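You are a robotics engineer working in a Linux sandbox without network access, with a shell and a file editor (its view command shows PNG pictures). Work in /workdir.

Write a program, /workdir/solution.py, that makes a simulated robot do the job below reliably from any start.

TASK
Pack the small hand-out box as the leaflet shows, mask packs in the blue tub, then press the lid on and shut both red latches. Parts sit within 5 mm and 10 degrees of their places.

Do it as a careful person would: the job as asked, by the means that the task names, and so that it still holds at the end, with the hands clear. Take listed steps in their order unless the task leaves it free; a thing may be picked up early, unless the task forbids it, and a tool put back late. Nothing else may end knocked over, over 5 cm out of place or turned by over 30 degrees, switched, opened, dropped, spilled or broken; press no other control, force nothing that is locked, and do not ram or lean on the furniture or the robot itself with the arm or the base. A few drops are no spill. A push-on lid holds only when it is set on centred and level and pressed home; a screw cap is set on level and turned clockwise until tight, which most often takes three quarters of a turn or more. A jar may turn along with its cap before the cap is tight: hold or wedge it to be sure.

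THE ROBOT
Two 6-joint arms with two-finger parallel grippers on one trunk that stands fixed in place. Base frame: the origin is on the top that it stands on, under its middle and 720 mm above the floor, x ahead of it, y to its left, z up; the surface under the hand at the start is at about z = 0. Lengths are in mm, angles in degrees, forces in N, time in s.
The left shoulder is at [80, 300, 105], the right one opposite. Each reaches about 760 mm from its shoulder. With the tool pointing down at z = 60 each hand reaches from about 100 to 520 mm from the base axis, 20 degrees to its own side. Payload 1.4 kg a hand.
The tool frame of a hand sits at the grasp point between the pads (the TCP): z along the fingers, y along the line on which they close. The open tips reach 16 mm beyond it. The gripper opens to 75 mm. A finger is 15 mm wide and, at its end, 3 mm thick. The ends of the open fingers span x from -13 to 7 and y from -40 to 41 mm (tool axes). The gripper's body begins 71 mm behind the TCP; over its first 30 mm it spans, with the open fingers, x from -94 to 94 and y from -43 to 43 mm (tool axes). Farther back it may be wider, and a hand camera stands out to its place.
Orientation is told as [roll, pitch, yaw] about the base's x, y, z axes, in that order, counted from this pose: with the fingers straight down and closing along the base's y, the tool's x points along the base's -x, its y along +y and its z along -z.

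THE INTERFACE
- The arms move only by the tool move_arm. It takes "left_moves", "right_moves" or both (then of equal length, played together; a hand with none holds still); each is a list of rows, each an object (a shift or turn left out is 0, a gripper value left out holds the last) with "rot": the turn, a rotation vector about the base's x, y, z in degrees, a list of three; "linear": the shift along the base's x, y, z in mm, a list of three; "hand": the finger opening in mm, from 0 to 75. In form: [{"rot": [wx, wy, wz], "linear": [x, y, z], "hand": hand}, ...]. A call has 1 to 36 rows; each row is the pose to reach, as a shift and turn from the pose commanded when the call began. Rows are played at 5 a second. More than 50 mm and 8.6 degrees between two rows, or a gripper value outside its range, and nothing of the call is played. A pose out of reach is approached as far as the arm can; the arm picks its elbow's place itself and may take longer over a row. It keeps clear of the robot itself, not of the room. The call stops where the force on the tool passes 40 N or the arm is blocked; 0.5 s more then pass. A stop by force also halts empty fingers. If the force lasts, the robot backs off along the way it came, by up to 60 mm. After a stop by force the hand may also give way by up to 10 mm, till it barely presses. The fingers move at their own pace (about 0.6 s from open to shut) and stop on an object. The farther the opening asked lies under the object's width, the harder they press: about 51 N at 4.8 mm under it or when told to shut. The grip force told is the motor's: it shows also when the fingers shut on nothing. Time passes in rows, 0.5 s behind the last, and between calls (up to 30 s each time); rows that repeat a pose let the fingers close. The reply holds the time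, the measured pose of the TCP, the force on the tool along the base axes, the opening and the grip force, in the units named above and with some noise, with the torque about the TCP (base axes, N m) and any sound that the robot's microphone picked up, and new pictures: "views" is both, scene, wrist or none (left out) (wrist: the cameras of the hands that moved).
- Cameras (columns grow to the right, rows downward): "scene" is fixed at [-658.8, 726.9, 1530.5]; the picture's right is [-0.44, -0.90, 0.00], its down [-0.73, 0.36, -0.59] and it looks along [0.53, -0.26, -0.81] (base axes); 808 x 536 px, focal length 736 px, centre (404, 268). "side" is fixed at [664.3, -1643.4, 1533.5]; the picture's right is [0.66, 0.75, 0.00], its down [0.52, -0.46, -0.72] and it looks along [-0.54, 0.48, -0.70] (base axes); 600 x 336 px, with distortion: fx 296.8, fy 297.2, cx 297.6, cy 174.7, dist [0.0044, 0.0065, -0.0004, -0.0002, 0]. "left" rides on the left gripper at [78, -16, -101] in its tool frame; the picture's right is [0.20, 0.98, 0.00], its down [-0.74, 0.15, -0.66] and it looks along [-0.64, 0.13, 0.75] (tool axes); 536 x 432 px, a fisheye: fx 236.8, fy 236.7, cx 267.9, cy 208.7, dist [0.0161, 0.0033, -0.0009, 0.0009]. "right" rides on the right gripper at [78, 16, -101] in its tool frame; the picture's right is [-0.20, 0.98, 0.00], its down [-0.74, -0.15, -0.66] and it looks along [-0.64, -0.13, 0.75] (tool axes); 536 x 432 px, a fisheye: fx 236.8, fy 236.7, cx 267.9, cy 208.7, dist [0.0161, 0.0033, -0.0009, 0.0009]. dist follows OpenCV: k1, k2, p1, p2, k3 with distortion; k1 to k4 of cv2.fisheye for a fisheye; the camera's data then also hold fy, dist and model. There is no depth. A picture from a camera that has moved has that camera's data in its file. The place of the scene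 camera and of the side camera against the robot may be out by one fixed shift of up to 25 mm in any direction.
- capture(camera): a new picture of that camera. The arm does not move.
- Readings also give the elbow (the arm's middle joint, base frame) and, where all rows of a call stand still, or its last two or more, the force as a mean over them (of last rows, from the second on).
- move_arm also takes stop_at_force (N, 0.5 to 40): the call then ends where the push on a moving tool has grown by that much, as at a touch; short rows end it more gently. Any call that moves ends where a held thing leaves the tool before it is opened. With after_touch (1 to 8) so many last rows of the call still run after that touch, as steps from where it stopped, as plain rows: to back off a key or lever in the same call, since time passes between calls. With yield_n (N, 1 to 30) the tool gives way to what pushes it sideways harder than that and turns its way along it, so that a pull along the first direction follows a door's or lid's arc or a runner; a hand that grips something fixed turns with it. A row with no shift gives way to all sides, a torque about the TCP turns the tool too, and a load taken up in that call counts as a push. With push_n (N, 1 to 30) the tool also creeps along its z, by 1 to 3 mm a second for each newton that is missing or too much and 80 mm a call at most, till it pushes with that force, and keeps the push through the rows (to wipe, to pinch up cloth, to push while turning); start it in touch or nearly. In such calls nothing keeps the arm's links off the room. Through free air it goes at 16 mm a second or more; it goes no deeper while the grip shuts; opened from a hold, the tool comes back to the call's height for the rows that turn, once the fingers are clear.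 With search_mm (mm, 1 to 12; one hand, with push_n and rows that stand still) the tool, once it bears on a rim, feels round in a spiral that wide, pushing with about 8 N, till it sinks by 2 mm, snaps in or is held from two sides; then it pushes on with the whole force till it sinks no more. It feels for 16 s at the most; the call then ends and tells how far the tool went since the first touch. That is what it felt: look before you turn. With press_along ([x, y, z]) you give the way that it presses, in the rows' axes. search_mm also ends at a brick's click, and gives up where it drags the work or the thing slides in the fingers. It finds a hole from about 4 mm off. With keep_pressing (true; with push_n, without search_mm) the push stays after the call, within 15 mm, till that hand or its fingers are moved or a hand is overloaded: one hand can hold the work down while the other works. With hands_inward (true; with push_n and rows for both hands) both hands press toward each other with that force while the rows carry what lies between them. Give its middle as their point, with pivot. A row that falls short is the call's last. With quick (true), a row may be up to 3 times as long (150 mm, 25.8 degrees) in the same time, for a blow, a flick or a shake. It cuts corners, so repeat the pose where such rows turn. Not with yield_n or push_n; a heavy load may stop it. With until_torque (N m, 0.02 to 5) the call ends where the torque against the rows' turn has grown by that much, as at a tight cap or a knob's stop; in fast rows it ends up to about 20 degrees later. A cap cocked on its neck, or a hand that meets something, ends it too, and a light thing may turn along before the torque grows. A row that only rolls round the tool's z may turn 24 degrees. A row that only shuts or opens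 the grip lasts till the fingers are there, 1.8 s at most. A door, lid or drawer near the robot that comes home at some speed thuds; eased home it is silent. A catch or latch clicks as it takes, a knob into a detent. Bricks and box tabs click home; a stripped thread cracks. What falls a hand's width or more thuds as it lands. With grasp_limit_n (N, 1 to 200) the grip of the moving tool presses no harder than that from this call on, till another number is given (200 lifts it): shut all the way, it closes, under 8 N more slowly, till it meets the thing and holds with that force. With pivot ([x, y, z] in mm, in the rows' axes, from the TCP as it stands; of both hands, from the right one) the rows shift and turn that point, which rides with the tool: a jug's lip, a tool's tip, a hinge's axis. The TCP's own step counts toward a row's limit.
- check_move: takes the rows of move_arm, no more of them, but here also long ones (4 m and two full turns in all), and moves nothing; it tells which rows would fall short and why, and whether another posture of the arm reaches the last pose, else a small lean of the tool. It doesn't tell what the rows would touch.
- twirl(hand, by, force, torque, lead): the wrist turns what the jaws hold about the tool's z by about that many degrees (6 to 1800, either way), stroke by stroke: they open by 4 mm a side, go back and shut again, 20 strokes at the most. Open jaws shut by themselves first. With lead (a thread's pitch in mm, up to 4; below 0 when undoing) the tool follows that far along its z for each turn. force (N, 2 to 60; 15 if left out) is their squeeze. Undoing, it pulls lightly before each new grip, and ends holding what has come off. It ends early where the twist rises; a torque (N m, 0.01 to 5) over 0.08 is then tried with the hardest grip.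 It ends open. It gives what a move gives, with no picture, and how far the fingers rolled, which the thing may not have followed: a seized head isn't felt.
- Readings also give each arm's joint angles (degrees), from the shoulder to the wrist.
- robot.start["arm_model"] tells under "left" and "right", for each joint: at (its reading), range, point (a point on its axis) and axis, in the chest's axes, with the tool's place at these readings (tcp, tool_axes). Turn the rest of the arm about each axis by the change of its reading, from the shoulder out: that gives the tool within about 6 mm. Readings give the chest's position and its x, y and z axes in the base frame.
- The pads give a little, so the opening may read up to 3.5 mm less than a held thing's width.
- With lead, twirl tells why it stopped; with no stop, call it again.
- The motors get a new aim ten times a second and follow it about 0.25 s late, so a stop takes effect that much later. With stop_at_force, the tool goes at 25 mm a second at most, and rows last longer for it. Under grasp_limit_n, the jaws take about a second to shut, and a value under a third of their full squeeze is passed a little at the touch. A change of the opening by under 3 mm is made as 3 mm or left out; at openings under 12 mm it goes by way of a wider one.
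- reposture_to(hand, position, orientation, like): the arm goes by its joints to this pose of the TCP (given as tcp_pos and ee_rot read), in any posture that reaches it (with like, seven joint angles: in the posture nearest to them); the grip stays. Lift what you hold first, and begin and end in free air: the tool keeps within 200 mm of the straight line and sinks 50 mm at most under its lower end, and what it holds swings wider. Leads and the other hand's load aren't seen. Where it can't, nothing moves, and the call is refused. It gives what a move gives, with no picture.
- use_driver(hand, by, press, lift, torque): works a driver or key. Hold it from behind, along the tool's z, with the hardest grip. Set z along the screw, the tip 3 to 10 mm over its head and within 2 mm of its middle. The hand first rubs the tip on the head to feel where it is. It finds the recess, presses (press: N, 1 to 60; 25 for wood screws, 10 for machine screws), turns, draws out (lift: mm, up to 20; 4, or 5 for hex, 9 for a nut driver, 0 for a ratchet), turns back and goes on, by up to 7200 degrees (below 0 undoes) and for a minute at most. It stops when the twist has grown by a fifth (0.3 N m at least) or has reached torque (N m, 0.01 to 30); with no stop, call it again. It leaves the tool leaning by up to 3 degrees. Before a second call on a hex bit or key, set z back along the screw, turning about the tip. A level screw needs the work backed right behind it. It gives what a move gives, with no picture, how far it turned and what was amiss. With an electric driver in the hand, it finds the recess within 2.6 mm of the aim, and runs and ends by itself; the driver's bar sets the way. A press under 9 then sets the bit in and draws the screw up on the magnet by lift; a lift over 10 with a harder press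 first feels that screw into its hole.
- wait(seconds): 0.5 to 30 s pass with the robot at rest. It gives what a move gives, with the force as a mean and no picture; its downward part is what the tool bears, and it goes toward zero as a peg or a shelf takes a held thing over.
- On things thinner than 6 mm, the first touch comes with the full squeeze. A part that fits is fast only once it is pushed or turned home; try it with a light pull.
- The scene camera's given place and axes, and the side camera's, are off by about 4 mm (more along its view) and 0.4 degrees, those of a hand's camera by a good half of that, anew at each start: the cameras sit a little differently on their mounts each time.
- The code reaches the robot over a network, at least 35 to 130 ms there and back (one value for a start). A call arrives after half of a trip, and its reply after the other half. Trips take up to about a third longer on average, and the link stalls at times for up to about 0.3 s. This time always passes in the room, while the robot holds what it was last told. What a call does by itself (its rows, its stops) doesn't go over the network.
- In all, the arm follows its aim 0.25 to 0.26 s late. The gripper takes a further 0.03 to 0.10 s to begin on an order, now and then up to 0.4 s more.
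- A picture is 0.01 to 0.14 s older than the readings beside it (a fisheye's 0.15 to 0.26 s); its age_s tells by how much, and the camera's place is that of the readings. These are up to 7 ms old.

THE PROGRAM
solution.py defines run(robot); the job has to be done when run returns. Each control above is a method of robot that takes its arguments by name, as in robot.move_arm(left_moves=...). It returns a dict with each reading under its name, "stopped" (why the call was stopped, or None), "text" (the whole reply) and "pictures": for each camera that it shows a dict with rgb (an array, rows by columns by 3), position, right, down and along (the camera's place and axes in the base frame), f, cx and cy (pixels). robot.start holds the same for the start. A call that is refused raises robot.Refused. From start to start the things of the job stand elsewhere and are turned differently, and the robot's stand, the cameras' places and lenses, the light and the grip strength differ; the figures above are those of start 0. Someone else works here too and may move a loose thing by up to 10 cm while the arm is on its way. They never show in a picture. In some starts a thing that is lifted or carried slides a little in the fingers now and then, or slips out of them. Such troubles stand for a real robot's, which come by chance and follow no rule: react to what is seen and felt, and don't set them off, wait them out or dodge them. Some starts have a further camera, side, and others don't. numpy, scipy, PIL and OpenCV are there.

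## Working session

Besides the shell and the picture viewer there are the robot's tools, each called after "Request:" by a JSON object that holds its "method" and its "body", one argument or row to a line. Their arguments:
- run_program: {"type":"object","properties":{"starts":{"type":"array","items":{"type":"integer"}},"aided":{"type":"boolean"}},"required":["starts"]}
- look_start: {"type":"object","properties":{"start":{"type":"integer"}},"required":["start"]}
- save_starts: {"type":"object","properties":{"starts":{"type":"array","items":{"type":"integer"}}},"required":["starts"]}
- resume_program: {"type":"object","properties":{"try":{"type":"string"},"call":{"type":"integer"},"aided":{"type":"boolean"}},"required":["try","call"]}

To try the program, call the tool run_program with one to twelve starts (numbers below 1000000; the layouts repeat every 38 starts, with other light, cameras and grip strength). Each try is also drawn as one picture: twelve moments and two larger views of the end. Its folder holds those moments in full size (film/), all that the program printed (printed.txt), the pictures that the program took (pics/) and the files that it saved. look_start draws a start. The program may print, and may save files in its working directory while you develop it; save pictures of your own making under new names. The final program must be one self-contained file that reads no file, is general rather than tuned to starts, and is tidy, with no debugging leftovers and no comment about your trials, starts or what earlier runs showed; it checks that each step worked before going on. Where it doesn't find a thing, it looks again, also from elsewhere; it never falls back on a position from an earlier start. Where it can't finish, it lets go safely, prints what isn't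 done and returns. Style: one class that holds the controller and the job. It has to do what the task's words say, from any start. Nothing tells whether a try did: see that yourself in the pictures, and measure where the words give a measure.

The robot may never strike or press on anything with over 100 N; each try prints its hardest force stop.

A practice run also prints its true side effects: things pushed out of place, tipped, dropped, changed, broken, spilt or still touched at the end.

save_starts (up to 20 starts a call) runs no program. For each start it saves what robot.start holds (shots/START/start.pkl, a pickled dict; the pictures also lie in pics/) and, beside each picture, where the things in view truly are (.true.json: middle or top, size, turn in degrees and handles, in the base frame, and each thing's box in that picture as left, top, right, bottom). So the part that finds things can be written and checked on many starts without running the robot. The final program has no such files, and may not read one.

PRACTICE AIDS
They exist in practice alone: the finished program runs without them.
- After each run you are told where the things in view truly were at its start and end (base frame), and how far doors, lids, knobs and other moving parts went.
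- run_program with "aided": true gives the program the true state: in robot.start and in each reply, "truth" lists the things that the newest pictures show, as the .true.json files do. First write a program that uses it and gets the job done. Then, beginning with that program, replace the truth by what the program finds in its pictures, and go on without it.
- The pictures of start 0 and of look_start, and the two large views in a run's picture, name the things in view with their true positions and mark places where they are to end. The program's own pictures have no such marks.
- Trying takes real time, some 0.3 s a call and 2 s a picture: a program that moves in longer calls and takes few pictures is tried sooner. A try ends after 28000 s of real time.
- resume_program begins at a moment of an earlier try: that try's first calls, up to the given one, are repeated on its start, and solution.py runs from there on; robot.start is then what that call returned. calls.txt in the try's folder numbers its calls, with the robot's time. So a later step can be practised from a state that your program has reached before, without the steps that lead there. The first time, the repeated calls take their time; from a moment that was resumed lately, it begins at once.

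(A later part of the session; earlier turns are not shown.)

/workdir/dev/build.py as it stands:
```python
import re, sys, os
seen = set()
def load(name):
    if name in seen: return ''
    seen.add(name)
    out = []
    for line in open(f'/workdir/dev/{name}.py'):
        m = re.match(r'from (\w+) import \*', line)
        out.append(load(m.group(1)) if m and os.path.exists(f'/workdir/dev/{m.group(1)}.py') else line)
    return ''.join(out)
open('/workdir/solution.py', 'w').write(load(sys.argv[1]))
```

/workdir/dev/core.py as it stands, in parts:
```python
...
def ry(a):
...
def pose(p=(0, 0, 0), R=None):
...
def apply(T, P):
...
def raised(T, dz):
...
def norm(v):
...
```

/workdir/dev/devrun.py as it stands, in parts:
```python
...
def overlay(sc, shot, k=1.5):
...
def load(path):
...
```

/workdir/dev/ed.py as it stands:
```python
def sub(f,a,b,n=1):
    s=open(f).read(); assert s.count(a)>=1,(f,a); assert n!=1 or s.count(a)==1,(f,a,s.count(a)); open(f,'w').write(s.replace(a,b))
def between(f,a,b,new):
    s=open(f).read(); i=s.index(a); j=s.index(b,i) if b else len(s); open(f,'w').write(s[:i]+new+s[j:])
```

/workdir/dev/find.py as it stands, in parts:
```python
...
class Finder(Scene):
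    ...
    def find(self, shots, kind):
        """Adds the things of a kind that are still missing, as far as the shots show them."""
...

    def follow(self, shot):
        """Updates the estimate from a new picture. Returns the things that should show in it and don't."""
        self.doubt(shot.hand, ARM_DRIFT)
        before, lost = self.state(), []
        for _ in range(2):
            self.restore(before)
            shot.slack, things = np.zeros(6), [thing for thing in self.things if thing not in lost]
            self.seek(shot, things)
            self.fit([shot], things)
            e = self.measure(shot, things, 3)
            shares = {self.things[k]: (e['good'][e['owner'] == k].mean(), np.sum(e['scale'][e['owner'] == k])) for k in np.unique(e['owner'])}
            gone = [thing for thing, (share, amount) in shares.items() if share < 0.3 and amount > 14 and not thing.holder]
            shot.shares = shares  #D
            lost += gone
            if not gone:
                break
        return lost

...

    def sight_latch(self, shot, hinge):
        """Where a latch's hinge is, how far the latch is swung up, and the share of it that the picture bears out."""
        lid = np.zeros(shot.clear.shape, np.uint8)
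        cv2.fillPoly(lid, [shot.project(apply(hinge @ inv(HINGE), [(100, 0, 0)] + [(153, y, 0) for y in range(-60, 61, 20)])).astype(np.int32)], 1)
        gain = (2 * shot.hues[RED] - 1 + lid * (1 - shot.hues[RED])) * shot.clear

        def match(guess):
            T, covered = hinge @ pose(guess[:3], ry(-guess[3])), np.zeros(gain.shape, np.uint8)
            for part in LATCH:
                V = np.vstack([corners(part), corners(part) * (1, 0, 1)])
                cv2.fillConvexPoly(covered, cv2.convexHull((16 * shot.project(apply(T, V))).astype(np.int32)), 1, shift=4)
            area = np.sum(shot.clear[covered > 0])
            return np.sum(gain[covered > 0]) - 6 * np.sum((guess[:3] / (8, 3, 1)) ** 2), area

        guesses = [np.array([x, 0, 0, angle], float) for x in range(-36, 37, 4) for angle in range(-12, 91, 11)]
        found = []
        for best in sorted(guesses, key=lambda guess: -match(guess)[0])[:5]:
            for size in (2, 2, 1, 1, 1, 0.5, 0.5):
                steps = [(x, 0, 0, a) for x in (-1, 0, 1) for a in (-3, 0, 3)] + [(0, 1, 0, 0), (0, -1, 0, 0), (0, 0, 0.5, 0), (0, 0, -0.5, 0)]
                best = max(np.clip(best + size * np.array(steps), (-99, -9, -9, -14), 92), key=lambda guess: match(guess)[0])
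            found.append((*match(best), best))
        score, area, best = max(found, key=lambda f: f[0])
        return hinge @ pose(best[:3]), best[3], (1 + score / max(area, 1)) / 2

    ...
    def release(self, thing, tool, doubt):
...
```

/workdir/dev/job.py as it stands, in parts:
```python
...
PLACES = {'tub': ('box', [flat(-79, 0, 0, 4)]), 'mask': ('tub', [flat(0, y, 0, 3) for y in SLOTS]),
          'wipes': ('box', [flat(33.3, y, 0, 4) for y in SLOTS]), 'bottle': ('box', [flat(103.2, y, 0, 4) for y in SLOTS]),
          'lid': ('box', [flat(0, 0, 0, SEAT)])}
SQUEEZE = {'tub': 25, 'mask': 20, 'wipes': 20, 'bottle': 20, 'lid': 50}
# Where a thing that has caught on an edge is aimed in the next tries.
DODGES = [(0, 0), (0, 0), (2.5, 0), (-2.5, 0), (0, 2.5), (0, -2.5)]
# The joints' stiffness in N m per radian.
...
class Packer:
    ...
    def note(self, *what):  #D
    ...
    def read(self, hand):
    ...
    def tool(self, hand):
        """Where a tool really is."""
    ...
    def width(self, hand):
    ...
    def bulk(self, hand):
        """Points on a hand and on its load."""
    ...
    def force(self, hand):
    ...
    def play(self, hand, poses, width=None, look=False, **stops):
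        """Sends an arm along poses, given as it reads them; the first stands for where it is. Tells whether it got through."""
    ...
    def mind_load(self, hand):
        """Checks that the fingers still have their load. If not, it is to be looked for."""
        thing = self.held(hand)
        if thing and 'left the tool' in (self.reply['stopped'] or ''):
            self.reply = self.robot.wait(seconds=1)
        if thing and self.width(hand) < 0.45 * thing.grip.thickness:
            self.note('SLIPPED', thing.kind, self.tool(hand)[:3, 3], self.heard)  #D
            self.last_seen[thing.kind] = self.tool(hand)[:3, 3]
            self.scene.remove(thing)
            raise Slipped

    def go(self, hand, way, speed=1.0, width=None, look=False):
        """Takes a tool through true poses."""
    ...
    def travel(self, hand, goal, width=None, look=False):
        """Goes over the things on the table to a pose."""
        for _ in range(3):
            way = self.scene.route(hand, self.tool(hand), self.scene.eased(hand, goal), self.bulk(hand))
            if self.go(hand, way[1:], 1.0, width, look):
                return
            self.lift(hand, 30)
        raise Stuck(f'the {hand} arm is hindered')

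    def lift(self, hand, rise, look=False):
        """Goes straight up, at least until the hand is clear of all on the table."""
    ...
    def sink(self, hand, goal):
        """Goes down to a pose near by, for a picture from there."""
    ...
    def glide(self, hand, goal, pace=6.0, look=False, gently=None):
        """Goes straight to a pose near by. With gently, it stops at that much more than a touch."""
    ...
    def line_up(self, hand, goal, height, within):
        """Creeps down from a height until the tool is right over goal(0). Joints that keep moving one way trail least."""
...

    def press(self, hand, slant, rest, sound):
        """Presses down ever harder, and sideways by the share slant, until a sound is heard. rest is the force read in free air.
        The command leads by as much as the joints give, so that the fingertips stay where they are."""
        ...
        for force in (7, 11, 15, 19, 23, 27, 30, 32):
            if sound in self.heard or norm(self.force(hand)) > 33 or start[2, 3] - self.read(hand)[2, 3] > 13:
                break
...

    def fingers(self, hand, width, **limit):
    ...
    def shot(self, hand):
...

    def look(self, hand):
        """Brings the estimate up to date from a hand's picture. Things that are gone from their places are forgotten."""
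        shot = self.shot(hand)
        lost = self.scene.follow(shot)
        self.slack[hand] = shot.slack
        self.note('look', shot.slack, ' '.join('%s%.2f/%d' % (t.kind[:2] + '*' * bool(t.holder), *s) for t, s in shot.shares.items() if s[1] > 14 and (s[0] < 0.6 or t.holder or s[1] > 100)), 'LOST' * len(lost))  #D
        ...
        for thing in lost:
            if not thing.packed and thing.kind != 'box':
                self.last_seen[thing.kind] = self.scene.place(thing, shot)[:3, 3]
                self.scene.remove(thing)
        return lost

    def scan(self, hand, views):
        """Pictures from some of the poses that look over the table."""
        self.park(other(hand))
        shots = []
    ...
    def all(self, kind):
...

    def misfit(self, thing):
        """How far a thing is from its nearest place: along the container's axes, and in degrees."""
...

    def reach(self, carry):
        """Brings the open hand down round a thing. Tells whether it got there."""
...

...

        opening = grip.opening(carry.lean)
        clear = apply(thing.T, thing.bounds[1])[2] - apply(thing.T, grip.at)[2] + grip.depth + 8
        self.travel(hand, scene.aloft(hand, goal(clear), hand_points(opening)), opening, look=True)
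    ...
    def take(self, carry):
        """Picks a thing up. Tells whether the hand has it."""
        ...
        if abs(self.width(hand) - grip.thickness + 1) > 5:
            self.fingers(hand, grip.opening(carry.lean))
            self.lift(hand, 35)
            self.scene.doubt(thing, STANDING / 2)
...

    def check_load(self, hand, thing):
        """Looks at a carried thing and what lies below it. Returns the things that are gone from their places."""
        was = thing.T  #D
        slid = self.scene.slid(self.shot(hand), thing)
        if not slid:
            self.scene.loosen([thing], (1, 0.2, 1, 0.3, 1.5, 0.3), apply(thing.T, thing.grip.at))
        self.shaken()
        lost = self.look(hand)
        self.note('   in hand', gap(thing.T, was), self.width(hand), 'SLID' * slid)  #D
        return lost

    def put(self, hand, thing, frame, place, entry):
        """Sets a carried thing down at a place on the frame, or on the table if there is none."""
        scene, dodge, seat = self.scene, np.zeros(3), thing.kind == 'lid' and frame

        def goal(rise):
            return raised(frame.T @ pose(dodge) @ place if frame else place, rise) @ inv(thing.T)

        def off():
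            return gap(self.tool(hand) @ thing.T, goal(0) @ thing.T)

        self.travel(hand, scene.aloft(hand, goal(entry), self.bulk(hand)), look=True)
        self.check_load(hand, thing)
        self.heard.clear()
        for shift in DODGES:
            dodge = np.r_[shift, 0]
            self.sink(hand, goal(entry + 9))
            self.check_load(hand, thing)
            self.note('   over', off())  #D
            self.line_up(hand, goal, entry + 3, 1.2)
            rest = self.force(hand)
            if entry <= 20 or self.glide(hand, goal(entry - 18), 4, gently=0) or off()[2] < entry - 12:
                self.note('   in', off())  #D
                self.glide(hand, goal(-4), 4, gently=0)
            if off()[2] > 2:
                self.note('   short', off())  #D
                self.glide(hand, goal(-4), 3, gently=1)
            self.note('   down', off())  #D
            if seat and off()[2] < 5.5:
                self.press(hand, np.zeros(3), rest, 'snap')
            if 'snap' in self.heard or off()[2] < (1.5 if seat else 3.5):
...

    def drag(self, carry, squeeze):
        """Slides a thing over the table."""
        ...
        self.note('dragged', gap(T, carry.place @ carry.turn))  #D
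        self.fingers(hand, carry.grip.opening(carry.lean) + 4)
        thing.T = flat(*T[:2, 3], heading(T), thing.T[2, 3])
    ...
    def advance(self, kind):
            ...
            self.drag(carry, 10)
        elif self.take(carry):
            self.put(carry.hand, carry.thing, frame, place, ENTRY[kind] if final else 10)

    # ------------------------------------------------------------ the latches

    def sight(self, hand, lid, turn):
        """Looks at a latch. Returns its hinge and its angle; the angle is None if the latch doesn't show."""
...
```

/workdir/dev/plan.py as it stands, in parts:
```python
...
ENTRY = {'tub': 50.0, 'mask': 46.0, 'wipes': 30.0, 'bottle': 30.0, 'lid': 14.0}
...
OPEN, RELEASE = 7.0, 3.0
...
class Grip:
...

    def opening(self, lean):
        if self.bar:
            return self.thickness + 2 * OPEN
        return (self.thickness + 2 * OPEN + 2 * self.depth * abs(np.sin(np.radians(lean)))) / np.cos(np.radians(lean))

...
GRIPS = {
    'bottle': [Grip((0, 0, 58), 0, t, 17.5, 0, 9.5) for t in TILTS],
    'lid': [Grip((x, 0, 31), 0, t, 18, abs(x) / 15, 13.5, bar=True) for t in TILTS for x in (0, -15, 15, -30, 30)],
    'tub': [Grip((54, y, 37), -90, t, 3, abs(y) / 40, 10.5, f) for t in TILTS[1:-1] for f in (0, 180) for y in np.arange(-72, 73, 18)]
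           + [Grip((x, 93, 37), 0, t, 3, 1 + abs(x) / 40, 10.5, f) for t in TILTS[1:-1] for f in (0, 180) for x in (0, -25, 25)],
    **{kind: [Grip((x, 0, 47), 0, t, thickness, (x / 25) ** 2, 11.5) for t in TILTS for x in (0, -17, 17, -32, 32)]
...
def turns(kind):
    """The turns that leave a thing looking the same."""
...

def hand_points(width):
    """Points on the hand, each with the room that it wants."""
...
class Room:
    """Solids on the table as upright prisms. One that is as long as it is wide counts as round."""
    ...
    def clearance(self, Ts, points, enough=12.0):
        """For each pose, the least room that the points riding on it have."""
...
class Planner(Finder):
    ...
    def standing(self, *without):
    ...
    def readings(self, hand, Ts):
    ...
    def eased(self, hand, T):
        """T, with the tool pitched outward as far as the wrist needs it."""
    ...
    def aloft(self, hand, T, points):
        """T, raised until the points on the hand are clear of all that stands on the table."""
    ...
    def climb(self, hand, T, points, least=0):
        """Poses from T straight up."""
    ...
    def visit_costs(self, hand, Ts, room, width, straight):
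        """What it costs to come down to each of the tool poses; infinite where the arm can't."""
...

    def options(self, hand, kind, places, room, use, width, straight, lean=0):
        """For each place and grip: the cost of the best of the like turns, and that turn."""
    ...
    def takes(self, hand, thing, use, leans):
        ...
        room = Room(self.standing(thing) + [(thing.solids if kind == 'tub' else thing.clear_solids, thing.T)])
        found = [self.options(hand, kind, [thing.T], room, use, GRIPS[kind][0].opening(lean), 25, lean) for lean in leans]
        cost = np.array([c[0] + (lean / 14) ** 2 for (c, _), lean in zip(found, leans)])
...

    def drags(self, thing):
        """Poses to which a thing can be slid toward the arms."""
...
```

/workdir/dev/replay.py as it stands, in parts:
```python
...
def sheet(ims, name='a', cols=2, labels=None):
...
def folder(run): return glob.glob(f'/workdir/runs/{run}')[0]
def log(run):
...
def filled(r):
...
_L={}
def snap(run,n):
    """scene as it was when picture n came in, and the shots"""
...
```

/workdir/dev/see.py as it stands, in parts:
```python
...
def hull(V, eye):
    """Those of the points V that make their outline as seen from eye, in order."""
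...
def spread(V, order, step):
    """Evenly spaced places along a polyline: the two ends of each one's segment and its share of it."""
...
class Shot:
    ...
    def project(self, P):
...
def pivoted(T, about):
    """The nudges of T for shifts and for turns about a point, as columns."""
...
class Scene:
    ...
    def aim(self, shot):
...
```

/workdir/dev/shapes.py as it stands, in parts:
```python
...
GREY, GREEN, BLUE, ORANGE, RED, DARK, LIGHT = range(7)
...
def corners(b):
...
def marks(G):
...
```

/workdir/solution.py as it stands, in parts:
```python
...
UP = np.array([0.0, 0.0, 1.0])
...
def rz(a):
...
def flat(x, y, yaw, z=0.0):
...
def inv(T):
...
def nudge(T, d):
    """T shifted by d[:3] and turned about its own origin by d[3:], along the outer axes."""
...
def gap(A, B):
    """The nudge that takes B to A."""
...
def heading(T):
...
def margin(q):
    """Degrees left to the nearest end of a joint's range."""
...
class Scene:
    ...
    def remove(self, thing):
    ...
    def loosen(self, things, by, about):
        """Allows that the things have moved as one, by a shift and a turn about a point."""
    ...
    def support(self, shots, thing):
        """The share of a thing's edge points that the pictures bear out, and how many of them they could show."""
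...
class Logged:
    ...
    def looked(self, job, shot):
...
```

```bash
cd /workdir/dev; cat > t23.py <<'EOF'
from replay import *
import re
def cover(sc, shot, thing, gain):
    V = apply(thing.T, thing.marks[0][2]); V[:,2]=np.maximum(V[:,2],28)
    m = silhouette(shot, V)
    return gain[m].sum(), (shot.clear[m]>0).sum()
def silhouette(shot,V):
    a,b,f=spread(V,hull(V,shot.T[:3,3]),5.0)
    m=np.zeros(shot.clear.shape,np.uint8)
    cv2.fillPoly(m,[(16*shot.project(V[a]+(V[b]-V[a])*f)).astype(np.int32)],1,shift=4)
    return m>0
def gains(sc,shot,thing):
    colour=thing.marks[0][0]
    hue=shot.hues[colour]
    if thing.kind=='wipes': hue=np.maximum(hue,shot.hues[ORANGE])
    gain=(2*hue-1)*shot.clear
    for t in sc.things:
        if t is not thing and t.kind in('wipes','mask','bottle','tub') and not t.holder and norm(t.T[:3,3]-shot.T[:3,3])<400:
            if t.kind==thing.kind or (t.kind=='tub' and thing.kind=='wipes'):
                gain[silhouette(shot,apply(t.T,t.marks[0][2]))]=0
            elif norm(t.T[:3,3]-shot.T[:3,3])<norm(thing.T[:3,3]-shot.T[:3,3]) and t.kind!='tub':
                gain[silhouette(shot,apply(t.T,corners(t.bounds)))]=0
    return gain
ims=[];labels=[]
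for run in ('020_start3','020_start9','019_start11'):
    calls=[int(l.split()[0]) for l in open(folder(run)+'/notes.txt') if ' rests ' in l]
    for n in calls:
        try: sc,(shot,)=snap(run,n)
        except Exception as e: print(run,n,e); continue
        ck=load(folder(run)+'/ck/%03d.pkl'%n); sc2=ck['scene']
        box=[t for t in sc2.things if t.kind=='box'][0]
        # the thing just released = nearest to the tool
        r=filled(_L[run][n][2]) if 0 else filled(log(run)[n][2]); shot=sc2.shot(shot.hand,r); shot.slack=ck['slack'][shot.hand]; sc2.aim(shot)
        c=[t for t in sc2.things if t.kind in('wipes','mask','bottle')]
        thing=min(c,key=lambda t:norm(t.T[:2,3]-shot.tool[:2,3]))
        if norm(thing.T[:2,3]-shot.tool[:2,3])>40 or thing.kind!='wipes': continue
        frame=[t for t in sc2.things if t.kind==PLACES[thing.kind][0]][0]
        place=min([frame.T@P for P in PLACES[thing.kind][1]],key=lambda T:norm(T[:2,3]-thing.T[:2,3]))
        gain=gains(sc2,shot,thing); out=[]; best=None
        hyps=[place]+[place@pose((-s*42,0,0),ry(-s*a))@pose((s*46,0,0)) for s in(1,-1) for a in(14,)]+[raised(place,24)]
        for H in hyps:
            thing.T=H
            ev=sc2.snap([shot],thing,pivoted(H,H[:3,3])*(2.5,2,0.7,2,1,1.5))
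            cv,area=cover(sc2,shot,thing,gain)
            out.append((ev,cv,area))
            if best is None or cv>best[0]: best=(cv,thing.T)
        print(run,n,thing.kind,' | '.join('%.0f %.0f/%d'%o for o in out))
        thing.T=best[1]
        if n in(189,206,149,180,154):
            ims.append(overlay(sc2,shot,1.4)); labels.append(n)
sheet(ims,labels=labels)
EOF
python3 t23.py
```

```text
020_start3 125 wipes 13 2352/3723 | -2 2077/4069 | 4 2131/4210 | -3 1819/4879
020_start3 137 wipes 13 2546/3741 | -1 2233/4082 | 6 2318/4180 | -6 2008/4880
020_start3 149 wipes 12 2889/3778 | 9 2674/4061 | 5 2751/4217 | -8 2436/4929
020_start3 189 wipes -2 1252/2602 | -13 839/2953 | -7 1018/3012 | -10 39/3770
020_start3 206 wipes -1 4262/4437 | 2 3979/5149 | 17 4401/5081 | 6 3500/5579
020_start9 128 wipes 10 2215/3884 | -2 1940/4105 | 3 2047/4360 | -6 1702/5019
020_start9 141 wipes 14 2888/3667 | 8 2574/3715 | 6 2696/4065 | -2 2561/4264
020_start9 154 wipes 14 2836/3771 | 6 2582/3936 | 5 2647/4202 | -3 2468/4526
020_start9 167 wipes 10 2860/3583 | 6 2621/3789 | 5 2643/4051 | -0 2535/4254
020_start9 180 wipes -2 1435/4226 | -10 1088/4619 | 6 1060/4570 | -16 741/5744
020_start9 290 wipes 0 -2507/3570 | 0 -2659/3811 | 0 -2632/3864 | -9 -2855/4372
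020_start9 343 wipes 0 -2930/3410 | -1 -3127/3824 | 0 -3492/4018 | -5 -3478/4475
020_start9 364 wipes 0 -2985/3448 | -2 -3182/3873 | -1 -3542/4054 | -5 -3528/4514
020_start9 446 wipes 0 -2712/3065 | -2 -2878/3438 | -1 -3229/3596 | -12 -3190/3985
020_start9 497 wipes 0 -2880/3255 | -1 -3052/3630 | -1 -3391/3812 | -4 -3374/4238
020_start9 519 wipes 0 -2971/3356 | -1 -3159/3763 | 0 -3515/3949 | -5 -3469/4357
020_start9 541 wipes 0 -3013/3417 | -1 -3182/3805 | -1 -3521/3978 | -5 -3524/4455
020_start9 563 wipes 0 -2938/3310 | -1 -3132/3729 | -1 -3470/3886 | -5 -3442/4308
020_start9 584 wipes 0 -2912/3317 | -1 -3090/3695 | -1 -3426/3872 | -4 -3428/4336
020_start9 605 wipes 0 -2914/3297 | -1 -3107/3708 | 0 -3434/3860 | -5 -3428/4310
020_start9 692 wipes 0 -2481/2782 | 0 -2593/3096 | 0 -2901/3193 | -3 -2821/3513
020_start9 791 wipes 0 -2495/2643 | 0 -2562/2902 | 0 -2910/2961 | -20 -2898/3329
020_start9 881 wipes 0 -2513/2819 | 0 -2643/3148 | 0 -2957/3251 | -3 -2888/3574
020_start9 972 wipes 0 -2732/2913 | 0 -2849/3240 | 0 -3207/3308 | -12 -3261/3782
020_start9 1062 wipes 0 -2409/2731 | 0 -2561/3081 | 0 -2879/3181 | 0 -2781/3477
020_start9 1161 wipes 0 -2728/2884 | 0 -2830/3207 | 0 -3202/3275 | -5 -3288/3749
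020_start9 1242 wipes 0 -2660/3013 | 0 -2793/3338 | 0 -3119/3488 | -3 -3061/3855
020_start9 1339 wipes 0 -2591/2912 | 0 -2733/3248 | 0 -3045/3364 | -10 -2969/3692
020_start9 1440 wipes 0 -2588/2900 | 0 -2718/3221 | 0 -3041/3351 | -11 -2917/3623
020_start9 1539 wipes 0 -2609/2954 | 0 -2745/3287 | 0 -3065/3416 | -10 -2961/3722
020_start9 1617 wipes 0 -2570/2896 | 0 -2674/3197 | 0 -2993/3334 | -5 -2884/3620
020_start9 1660 wipes 0 -2594/2936 | 0 -2730/3269 | 0 -3037/3391 | -5 -2914/3672
020_start9 1707 wipes 0 -2682/3071 | 0 -2812/3404 | 0 -3146/3555 | -2 -3076/3925
020_start9 1751 wipes 0 -2601/2912 | 0 -2733/3249 | 0 -3058/3367 | 0 -3022/3748
020_start9 1796 wipes 0 -2934/3447 | 0 -3093/3815 | 0 -3284/3900 | 0 -3370/4443
019_start11 111 wipes 12 1503/3834 | -3 1258/4240 | 4 1293/4286 | -8 1054/5012
019_start11 124 wipes 12 1935/4114 | -4 1290/4625 | -4 1420/4636 | 1 526/5394
019_start11 137 wipes 11 980/3906 | -2 763/4362 | 7 717/4336 | -9 486/5058
019_start11 154 wipes 13 244/3347 | 1 118/3785 | 7 77/3720 | -5 -365/4421
019_start11 189 wipes 6 1268/3800 | -6 1305/4224 | -5 1001/4266 | -3 1298/5006
019_start11 281 wipes 0 -2271/2823 | 0 -2754/3252 | 0 -2449/3041 | -0 -3080/3722
```

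View /workdir/v/a.png

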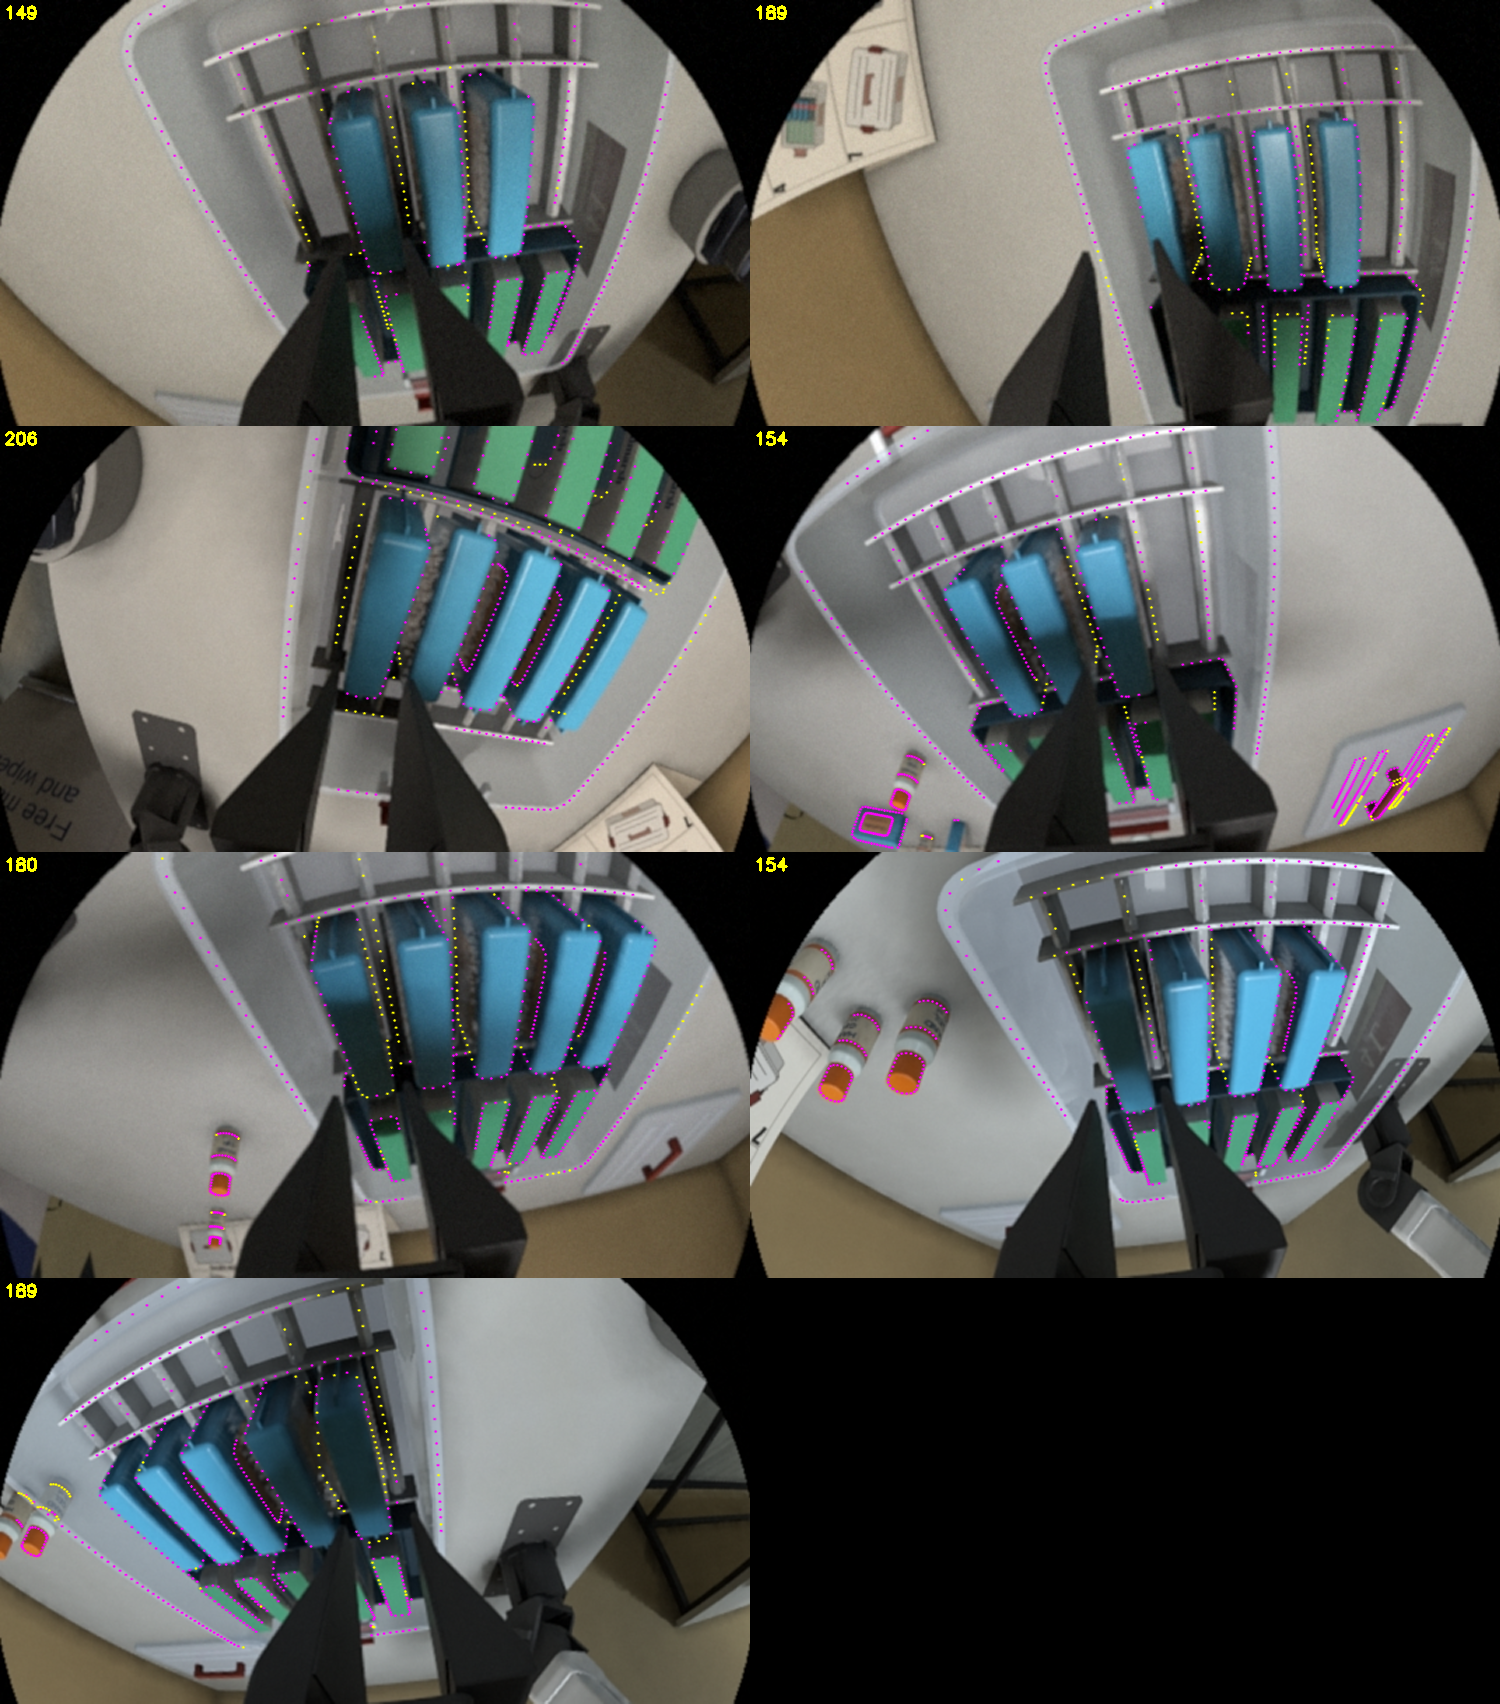

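```bash
cd /workdir/dev; rm -rf /tmp/dev_bak3; mkdir /tmp/dev_bak3; cp *.py /tmp/dev_bak3; cat > /tmp/e1.py <<'EOF'
import sys; sys.path.insert(0,'/workdir/dev')
from ed import *
J='/workdir/dev/job.py'; F='/workdir/dev/find.py'; P='/workdir/dev/plan.py'
sub(J,"SQUEEZE = {'tub': 25, 'mask': 20, 'wipes': 20, 'bottle': 20, 'lid': 50}","SQUEEZE = {'tub': 25, 'mask': 20, 'wipes': 32, 'bottle': 25, 'lid': 50}")
sub(J,"DODGES = [(0, 0), (0, 0), (2.5, 0), (-2.5, 0), (0, 2.5), (0, -2.5)]","DODGES = [(0, 0, 0), (0, 0, 0), (2, 2, 0), (-2, -2, 0)]")
sub(J,"""            if self.go(hand, way[1:], 1.0, width, look):
                return
""","""            if self.go(hand, way[1:], 1.0, width, look) or norm(gap(self.tool(hand), way[-1])) < 25:
                return
""")
sub(J,"""    def press(self, hand, slant, rest, sound):""","""    def wiggle(self, hand, radius):
        \"\"\"Rubs round in two circles, twisting a little and bearing down lightly.\"\"\"
        start = self.read(hand)
        swell = [(a, radius * min(a / 120, 1, (720 - a) / 120)) for a in range(0, 721, 40)]
        self.play(hand, [start] + [nudge(start, np.r_[r * rz(a)[:2, 0], -4, 0, 0, r * rz(1.5 * a)[1, 0] / 4]) for a, r in swell])

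    def press(self, hand, slant, rest, sound):""")
sub(J,"start[2, 3] - self.read(hand)[2, 3] > 13:","start[2, 3] - self.read(hand)[2, 3] > 18:")
sub(J,"""    def look(self, hand):
        \"\"\"Brings the estimate up to date from a hand's picture. Things that are gone from their places are forgotten.\"\"\"
        shot = self.shot(hand)
        lost = self.scene.follow(shot)
""","""    def look(self, hand, *unsure):
        \"\"\"Brings the estimate up to date from a hand's picture. Things that are gone from their places are forgotten.\"\"\"
        shot = self.shot(hand)
        lost = self.scene.follow(shot, unsure)
""")
sub(J,"""            if not thing.packed and thing.kind != 'box':
                self.last_seen[thing.kind] = self.scene.place(thing, shot)[:3, 3]
                self.scene.remove(thing)
        return lost
""","""            if not thing.packed and thing.kind != 'box':
                self.forget(thing, thing.T)
        return lost

    def forget(self, thing, T):
        self.last_seen[thing.kind] = T[:3, 3]
        self.scene.remove(thing)
""")
sub(J,"""            self.last_seen[thing.kind] = self.tool(hand)[:3, 3]
            self.scene.remove(thing)
            raise Slipped""","""            self.forget(thing, self.tool(hand))
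            raise Slipped""")
between(J,"    def misfit(self, thing):","    def reach(self, carry):",'''    def nearest_place(self, kind, T):
        places = self.container(kind).T @ np.array([place @ S for place in PLACES[kind][1] for S in turns(kind)])
        return min(places, key=lambda place: norm(gap(T, place)))

    def misfit(self, thing, T):
        """How far a thing at T is from its nearest place: the shift of its middle, and the turn in degrees."""
        middle, place = pose(thing.bounds.mean(0)), self.nearest_place(thing.kind, T)
        off = gap(T @ middle, place @ middle)
        return off[:3], norm(off[3:5] if thing.kind == 'bottle' else off[3:])

''')
sub(J,"""        opening = grip.opening(carry.lean)
        clear =""","""        opening = scene.opening(thing, carry.lean)
        clear =""")
sub(J,"""            self.fingers(hand, grip.opening(carry.lean))
            self.lift(hand, 35)""","""            self.fingers(hand, self.scene.opening(thing, carry.lean))
            self.lift(hand, 35)""")
sub(J,"self.fingers(hand, carry.grip.opening(carry.lean) + 4)","self.fingers(hand, self.scene.opening(thing, carry.lean) + 4)")
between(J,"    def check_load(self, hand, thing):","    def drag(self, carry, squeeze):",'''    def check_load(self, hand, thing):
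        """Looks at a carried thing and what lies below it. Returns the things that are gone from their places."""
        was = thing.T  #D
        slid = self.scene.slid(self.shot(hand), thing)
        if not slid:
            self.scene.loosen([thing], (1, 0.2, 1, 0.3, 1.5, 0.3), apply(thing.T, thing.grip.at))
        lost = self.look(hand)
        self.note('   in hand', gap(thing.T, was), self.width(hand), 'SLID' * slid)  #D
        return lost

    def shaken(self):
        """Allows that the box has been nudged, with all that is in it."""
        box = self.all('box')[0]
        self.scene.loosen([box] + [t for t in self.scene.things if t.packed], (1, 1, 0, 0, 0, 0.3), box.T[:3, 3])

    @staticmethod
    def aim(thing, frame, place):
        """Tells for each height the tool's pose that holds a thing over a place on the frame (or on the table), as last seen."""
        return lambda rise: raised(frame.T @ place if frame else place, rise) @ inv(thing.T)

    def height(self, hand, thing, goal):
        return gap(self.tool(hand) @ thing.T, goal(0) @ thing.T)[2]

    def hover(self, hand, thing, goal, entry):
        """Carries a thing to above its goal, and looks."""
        self.travel(hand, self.scene.aloft(hand, goal(entry), self.bulk(hand)), look=True)
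        self.shaken()
        return self.check_load(hand, thing)

    def come_over(self, hand, thing, goal, entry):
        """Brings a thing from there to just over the mouth of its place."""
        self.sink(hand, goal(entry + 9))
        self.check_load(hand, thing)
        self.note('   over', gap(self.tool(hand) @ thing.T, goal(0) @ thing.T))  #D
        self.line_up(hand, goal, entry + 3, 1.2)

    def enter(self, hand, thing, goal, entry):
        """Lowers a thing a little way into the mouth of its place. Tells whether it went in."""
        self.come_over(hand, thing, goal, entry)
        free = self.glide(hand, goal(entry - 16), 4, gently=0)
        self.note('   in', gap(self.tool(hand) @ thing.T, goal(0) @ thing.T))  #D
        return free or self.height(hand, thing, goal) < entry - 11

    def hook_in(self, hand, pack, frame, place):
        """Lets a pack into its slot one end first, leans that end on the slot's wall, and levels it. Tells whether it went in."""
        entry, toward_tub = ENTRY[pack.kind], -np.sign(place[0, 0])

        def goal(end, angle, shift):
            return self.aim(pack, frame, slanted(place, end, angle, shift))

        for end, angle in (toward_tub, 12), (-toward_tub, 12), (toward_tub, 8), (-toward_tub, 8):
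            if self.scene.can_visit(hand, pack, [goal(end, angle, -4.5)(rise) for rise in (entry - 16, entry + 9)]):
                self.note('   slant', end * toward_tub, angle)  #D
                if not self.enter(hand, pack, goal(end, angle, -4.5), entry):
                    return False
                self.glide(hand, goal(end, angle, 3.5)(entry - 15), 3, gently=3)
                self.note('   leant', gap(self.tool(hand) @ pack.T, goal(end, angle, 0)(entry - 15) @ pack.T))  #D
                self.glide(hand, goal(end, 0, 3.5)(entry - 15), 3, gently=3)
                self.note('   level', gap(self.tool(hand) @ pack.T, goal(end, 0, 0)(entry - 15) @ pack.T))  #D
                return True
        return self.enter(hand, pack, self.aim(pack, frame, place), entry)

    def bottom(self, hand, thing, goal, look=False):
        """Lowers a thing until it stands."""
        self.glide(hand, goal(-4), 4, look, gently=0)
        if self.height(hand, thing, goal) > 2:
            self.glide(hand, goal(-4), 3, look, gently=1)
        self.note('   down', gap(self.tool(hand) @ thing.T, goal(0) @ thing.T))  #D

    def insert(self, hand, thing, frame, place):
        """Lowers a carried thing into its place on the frame. Tells whether it is there."""
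        entry, goal = ENTRY[thing.kind], self.aim(thing, frame, place)
        self.hover(hand, thing, goal, entry)
        for tries, dodge in enumerate(DODGES):
            if abs(gap(inv(thing.T), thing.grip.G)[4 if thing.kind != 'tub' else 3]) > 99 or not self.scene.can_visit(hand, thing, [goal(0), goal(entry)]):
                return False
            aimed = pose(dodge) @ place
            if thing.kind == 'wipes' or thing.kind == 'mask' and tries:
                entered = self.hook_in(hand, thing, frame, aimed)
            else:
                entered = self.enter(hand, thing, self.aim(thing, frame, aimed), entry)
            if entered:
                self.bottom(hand, thing, goal, look=True)
            self.shaken()
            self.check_load(hand, thing)
            shift, turn = self.misfit(thing, self.tool(hand) @ thing.T)
            self.note('   fit', shift, turn)  #D
            if shift[2] < 4 and turn < 7:
                return True
        return False

    def seat(self, hand, lid, box, place):
        """Sets the lid on the box and presses it home. The lid hides the box, so the box is first looked at from either side."""
        goal = self.aim(lid, box, place)
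        for _ in range(2):
            sides = [self.aim(lid, box, pose((0, y, 0)) @ place) for y in (-110, 110)]
            for side in sorted(sides, key=lambda side: norm(gap(side(0), self.tool(hand))[:2])):
                self.hover(hand, lid, side, 25)
            self.travel(hand, self.scene.aloft(hand, goal(30), self.bulk(hand)))
            self.come_over(hand, lid, goal, ENTRY['lid'])
            rest = self.force(hand)
            self.heard.clear()
            self.glide(hand, goal(-4), 4, gently=0)
            for radius in (0, 6, 11):
                if radius:
                    self.wiggle(hand, radius)
                self.note('   lid at', radius, gap(self.tool(hand) @ lid.T, goal(0) @ lid.T))  #D
                if self.height(hand, lid, goal) < 6:
                    self.press(hand, np.zeros(3), rest, 'snap')
                if 'snap' in self.heard:
                    return True
        return False

    def stand(self, hand, thing, frame, place):
        """Stands a carried thing on a free spot."""
        goal = self.aim(thing, frame, place)
        self.hover(hand, thing, goal, 20)
        self.come_over(hand, thing, goal, 10 - min(0, apply(place, corners(thing.bounds))[:, 2].min()))
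        self.bottom(hand, thing, goal)
        T = self.tool(hand) @ thing.T
        self.let_go(hand, thing, [flat(*T[:2, 3], heading(T), place[2, 3] if frame else 0)])

    def let_go(self, hand, thing, guesses):
        """Opens the hand a little, lifts it off to one side and sees in which of the guessed poses the thing has come to rest."""
        scene = self.scene
        scene.release(thing, self.tool(hand), (2, 2, 1.5, 2, 1.5, 2))
        self.fingers(hand, thing.grip.thickness + 2 * (10 if thing.kind == 'lid' else RELEASE))
        way = scene.climb(hand, self.tool(hand), self.bulk(hand), 35)
        asides = np.array([scene.eased(hand, pose(y * way[-1][:3, 1] * (1, 1, 0) + 10 * UP) @ way[-1]) for y in (-80, 80)])
        self.go(hand, way[1:] + [asides[np.argmin(scene.visit_costs(hand, asides, Room([]), 30, 0))]], look=True)
        self.shaken()
        self.judge(hand, thing, guesses)

    def judge(self, hand, thing, guesses):
        """Finds from the newest picture how a thing rests, and whether that is in its place."""
        container = self.container(thing.kind)
        before = container.T
        self.look(hand, thing)
        if container not in self.scene.things:
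            container.T = before
        shot = self.shot(hand)
        shot.slack = self.slack[hand]
        if not self.scene.settle(shot, thing, [container.T @ inv(before) @ T for T in guesses]):
            self.note('NOT SEEN', shot.tried)  #D
            self.forget(thing, thing.T)
            return
        shift, turn = self.misfit(thing, thing.T)
        thing.packed = 'snap' in self.heard if thing.kind == 'lid' else norm(shift) < 6 and turn < 8
        self.note('rests', shift, turn, thing.packed, shot.tried)  #D
        self.robot.looked(self, shot)  #D

    def restings(self, thing, T):
        """The ways a thing near T may rest at its place: right, or a pack with one end up on the slot's wall."""
        place = self.nearest_place(thing.kind, T)
        angle = np.degrees(np.arcsin((ENTRY[thing.kind] - 6) / 100))
        return [place] + [slanted(place, end, angle, -5) for end in (1, -1) if thing.kind in ('mask', 'wipes')]

    def deliver(self, hand, thing, place):
        """Packs a carried thing. If it won't go in, it is stood on the table for a new grip."""
        if (self.seat if thing.kind == 'lid' else self.insert)(hand, thing, self.container(thing.kind), place):
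            T = self.tool(hand) @ thing.T
            self.let_go(hand, thing, self.restings(thing, T))
        else:
            self.note('ASIDE')  #D
            self.stand(hand, thing, None, self.scene.aside(hand, thing, self.tool(hand)))

''')
sub(J,"""        elif self.take(carry):
            self.put(carry.hand, carry.thing, frame, place, ENTRY[kind] if final else 10)
""","""        elif self.take(carry):
            if final:
                self.deliver(carry.hand, carry.thing, place)
            else:
                self.stand(carry.hand, carry.thing, frame, place)
""")
sub(J,"""            if abs(gap(inv(thing.T), thing.grip.G)[4 if thing.kind != 'tub' else 3]) > 99 or not self.scene.can_visit(hand, thing, [goal(0), goal(entry)]):""",
"""            if not self.scene.can_visit(hand, thing, [goal(0), goal(entry)]):""")
sub(J,"""        container = self.container(thing.kind)
        before = container.T
        self.look(hand, thing)
        if container not in self.scene.things:
            container.T = before
        shot""","""        container = self.container(thing.kind)
        before = container.T
        self.look(hand, thing)
        shot""")

sub(F,"""    def follow(self, shot):
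        \"\"\"Updates the estimate from a new picture. Returns the things that should show in it and don't.\"\"\"""",
"""    def follow(self, shot, unsure):
        \"\"\"Updates the estimate, but for the unsure things, from a new picture. Returns the things that should show and don't.\"\"\"""")
sub(F,"[thing for thing in self.things if thing not in lost]\n","[thing for thing in self.things if thing not in [*lost, *unsure]]\n")
sub(F,"""    def sight_latch(self, shot, hinge):""","""    def settle(self, shot, thing, guesses):
        \"\"\"Takes the pose near one of the guesses that fits the picture best; the first is the likeliest. Tells whether any fits.\"\"\"
        tried = []
        self.aim(shot)
        for guess in guesses:
            thing.T = guess
            evidence = self.snap([shot], thing, pivoted(guess, guess[:3, 3]) * (2.5, 2.5, 0.7, 2, 1.5, 2))
            tried.append((evidence - 4 * bool(tried), thing.T))
        thing.T = max(tried, key=lambda found: found[0])[1]
        share, count = self.support([shot], thing)
        shot.tried = [round(float(e)) for e, T in tried], round(float(share), 2), count  #D
        return share > 0.3 or count < 8

    def sight_latch(self, shot, hinge):""")

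sub(P,"""    def opening(self, lean):
        if self.bar:
            return self.thickness + 2 * OPEN
        return (self.thickness + 2 * OPEN + 2""","""    def opening(self, lean, room=OPEN):
        if self.bar:
            return self.thickness + 2 * room
        return (self.thickness + 2 * room + 2""")
sub(P,"""def hand_points(width):""","""def slanted(place, end, angle, shift):
    \"\"\"A pack's pose near its place, with one end (1 or -1) dipped by an angle and that end's lower corner shifted outward.\"\"\"
    return place @ pose((end * (50 + shift), 0, 0), ry(end * angle)) @ pose((-end * 50, 0, 0))


def hand_points(width):""")
sub(P,"""    def options(self, hand, kind, places""","""    def can_visit(self, hand, load, Ts):
        \"\"\"Whether the arm reaches the tool poses with the hand clear of all but its load.\"\"\"
        Ts = np.array(Ts)
        clear = Room(self.standing()).clearance(Ts, hand_points(load.grip.thickness))
        return margin(self.readings(hand, Ts)).min() > 0 and clear.min() > -1

    def opening(self, thing, lean):
        \"\"\"How wide the fingers go to take a thing; less wide in the crowded box.\"\"\"
        return GRIPS[thing.kind][0].opening(lean, RELEASE + 0.5 if 2 < thing.T[2, 3] < 25 else OPEN)

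    def options(self, hand, kind, places""")
sub(P,"room, use, GRIPS[kind][0].opening(lean), 25, lean) for lean in leans]","room, use, self.opening(thing, lean), 25, lean) for lean in leans]")
sub(P,"""    def drags(self, thing):""","""    def aside(self, hand, thing, tool):
        \"\"\"A pose in which to stand a carried thing on the table near by. One that has swung in the pads swings back as it lands.\"\"\"
        held, thing.T = thing.T, tool @ thing.T
        spots = np.array([spot for spot in self.spots(thing) if spot[2, 3] == 0]).reshape(-1, 1, 4, 4)
        thing.T = held
        grip = thing.grip.G
        tools = (spots @ turns(thing.kind) @ pose(thing.grip.at - apply(grip @ held, thing.grip.at)) @ grip).reshape(-1, 4, 4)
        cost = self.visit_costs(hand, tools, Room(self.standing()), thing.grip.opening(0), 15) + norm(tools[:, :2, 3] - tool[:2, 3]) / 150
        return tools[np.argmin(cost)] @ held

    def drags(self, thing):""")
EOF
python3 /tmp/e1.py; echo '{"steps": 32, "minutes": 26}' > conf.json; python3 build.py devrun; python3 -c "
import sys; sys.path.insert(0,'/workdir'); import solution"; python3 -m pyflakes ../solution.py 2>/dev/null | head
```

```text
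(no output)
```

Request:
{"method": "run_program", "body": {
  "starts": [3,9],
  "aided": true
}}

```text
start 3: the program ran to its end; ended at 1026 s after 359 calls; force stops 0; side effects: none; picture: runs/022_start3/film.png
truly, at the start (base frame, mm): hand-out box middle [275.0, 5.0, 38.0], turned -84.0 degrees; mask tub middle [528.0, 49.0, 22.0], turned 160.0 degrees; face mask pack middle [195.0, 203.0, 28.0], turned 176.0 degrees; pocket wipes pack middle [471.0, -215.0, 28.0], turned -152.0 degrees; pocket gel bottle middle [487.0, -327.0, 33.0], turned 21.0 degrees; face mask pack middle [330.0, 292.0, 28.0], turned 21.0 degrees; pocket wipes pack middle [170.0, -250.0, 28.0], turned -172.0 degrees; pocket gel bottle middle [449.0, -434.0, 33.0], turned -21.0 degrees; face mask pack middle [302.0, 345.0, 28.0], turned 2.0 degrees; pocket wipes pack middle [206.0, -513.0, 28.0], turned -45.0 degrees; pocket gel bottle middle [540.0, -348.0, 33.0], turned -177.0 degrees; face mask pack middle [351.0, 546.0, 28.0], turned -92.0 degrees; pocket wipes pack middle [287.0, -305.0, 28.0], turned 154.0 degrees; pocket gel bottle middle [321.0, -464.0, 33.0], turned -95.0 degrees; face mask pack middle [171.0, 371.0, 28.0], turned -9.0 degrees; pocket wipes pack middle [406.0, -567.0, 28.0], turned -27.0 degrees
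truly, at the end (base frame, mm): hand-out box middle [276.0, 9.0, 38.0], turned -84.0 degrees; mask tub middle [265.0, 87.0, 26.0], turned -84.0 degrees; face mask pack middle [196.0, 81.0, 36.0], turned 96.0 degrees; pocket wipes pack middle [312.0, -22.0, 32.0], turned -84.0 degrees; pocket gel bottle middle [253.0, -99.0, 37.0], turned 32.0 degrees; face mask pack middle [263.0, 86.0, 36.0], turned -84.0 degrees; pocket wipes pack middle [212.0, -31.0, 32.0], turned 96.0 degrees; pocket gel bottle middle [286.0, -94.0, 37.0], turned 95.0 degrees; face mask pack middle [230.0, 81.0, 36.0], turned -84.0 degrees; pocket wipes pack middle [244.0, -27.0, 32.0], turned 96.0 degrees; pocket gel bottle middle [218.0, -101.0, 37.0], turned -77.0 degrees; face mask pack middle [297.0, 89.0, 36.0], turned 96.0 degrees; pocket wipes pack middle [278.0, -27.0, 32.0], turned -84.0 degrees; pocket gel bottle middle [353.0, -86.0, 37.0], turned 33.0 degrees; face mask pack middle [332.0, 93.0, 36.0], turned -84.0 degrees; pocket wipes pack middle [346.0, -16.0, 32.0], turned 96.0 degrees

start 9: the program ran to its end; ended at 913 s after 329 calls; force stops 0; side effects: none; picture: runs/022_start9/film.png
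truly, at the start (base frame, mm): hand-out box middle [238.0, 1.0, 38.0], turned 178.0 degrees; mask tub middle [541.0, 95.0, 22.0], turned -81.0 degrees; face mask pack middle [239.0, 509.0, 28.0], turned -164.0 degrees; pocket wipes pack middle [436.0, -236.0, 28.0], turned -163.0 degrees; pocket gel bottle middle [417.0, -148.0, 33.0], turned -113.0 degrees; face mask pack middle [193.0, 188.0, 28.0], turned -60.0 degrees; pocket wipes pack middle [262.0, -447.0, 28.0], turned -24.0 degrees; pocket gel bottle middle [508.0, -17.0, 33.0], turned 87.0 degrees; face mask pack middle [350.0, 245.0, 28.0], turned -163.0 degrees; pocket wipes pack middle [440.0, -433.0, 28.0], turned 70.0 degrees; pocket gel bottle middle [525.0, -400.0, 33.0], turned 156.0 degrees; face mask pack middle [305.0, 371.0, 28.0], turned -12.0 degrees; pocket wipes pack middle [380.0, -341.0, 28.0], turned -170.0 degrees; pocket gel bottle middle [498.0, -168.0, 33.0], turned -3.0 degrees; face mask pack middle [322.0, 426.0, 28.0], turned 12.0 degrees; pocket wipes pack middle [515.0, -315.0, 28.0], turned -37.0 degrees
truly, at the end (base frame, mm): hand-out box middle [240.0, 0.0, 38.0], turned 179.0 degrees; mask tub middle [321.0, -2.0, 26.0], turned 179.0 degrees; face mask pack middle [322.0, -36.0, 36.0], turned 179.0 degrees; pocket wipes pack middle [208.0, 0.0, 32.0], turned 179.0 degrees; pocket gel bottle middle [136.0, 2.0, 37.0], turned -52.0 degrees; face mask pack middle [319.0, -70.0, 36.0], turned 178.0 degrees; pocket wipes pack middle [208.0, -34.0, 32.0], turned -1.0 degrees; pocket gel bottle middle [508.0, -17.0, 33.0], turned 87.0 degrees; face mask pack middle [320.0, -2.0, 36.0], turned 178.0 degrees; pocket wipes pack middle [206.0, 69.0, 32.0], turned 179.0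 degrees; pocket gel bottle middle [128.0, -154.0, 13.0], turned -167.0 degrees; face mask pack middle [324.0, 32.0, 36.0], turned -1.0 degrees; pocket wipes pack middle [206.0, -68.0, 32.0], turned 179.0 degrees; pocket gel bottle middle [136.0, 36.0, 37.0], turned 73.0 degrees; face mask pack middle [324.0, 65.0, 36.0], turned -1.0 degrees; pocket wipes pack middle [209.0, 36.0, 32.0], turned -1.0 degrees
Not done: the right arm is hindered
```

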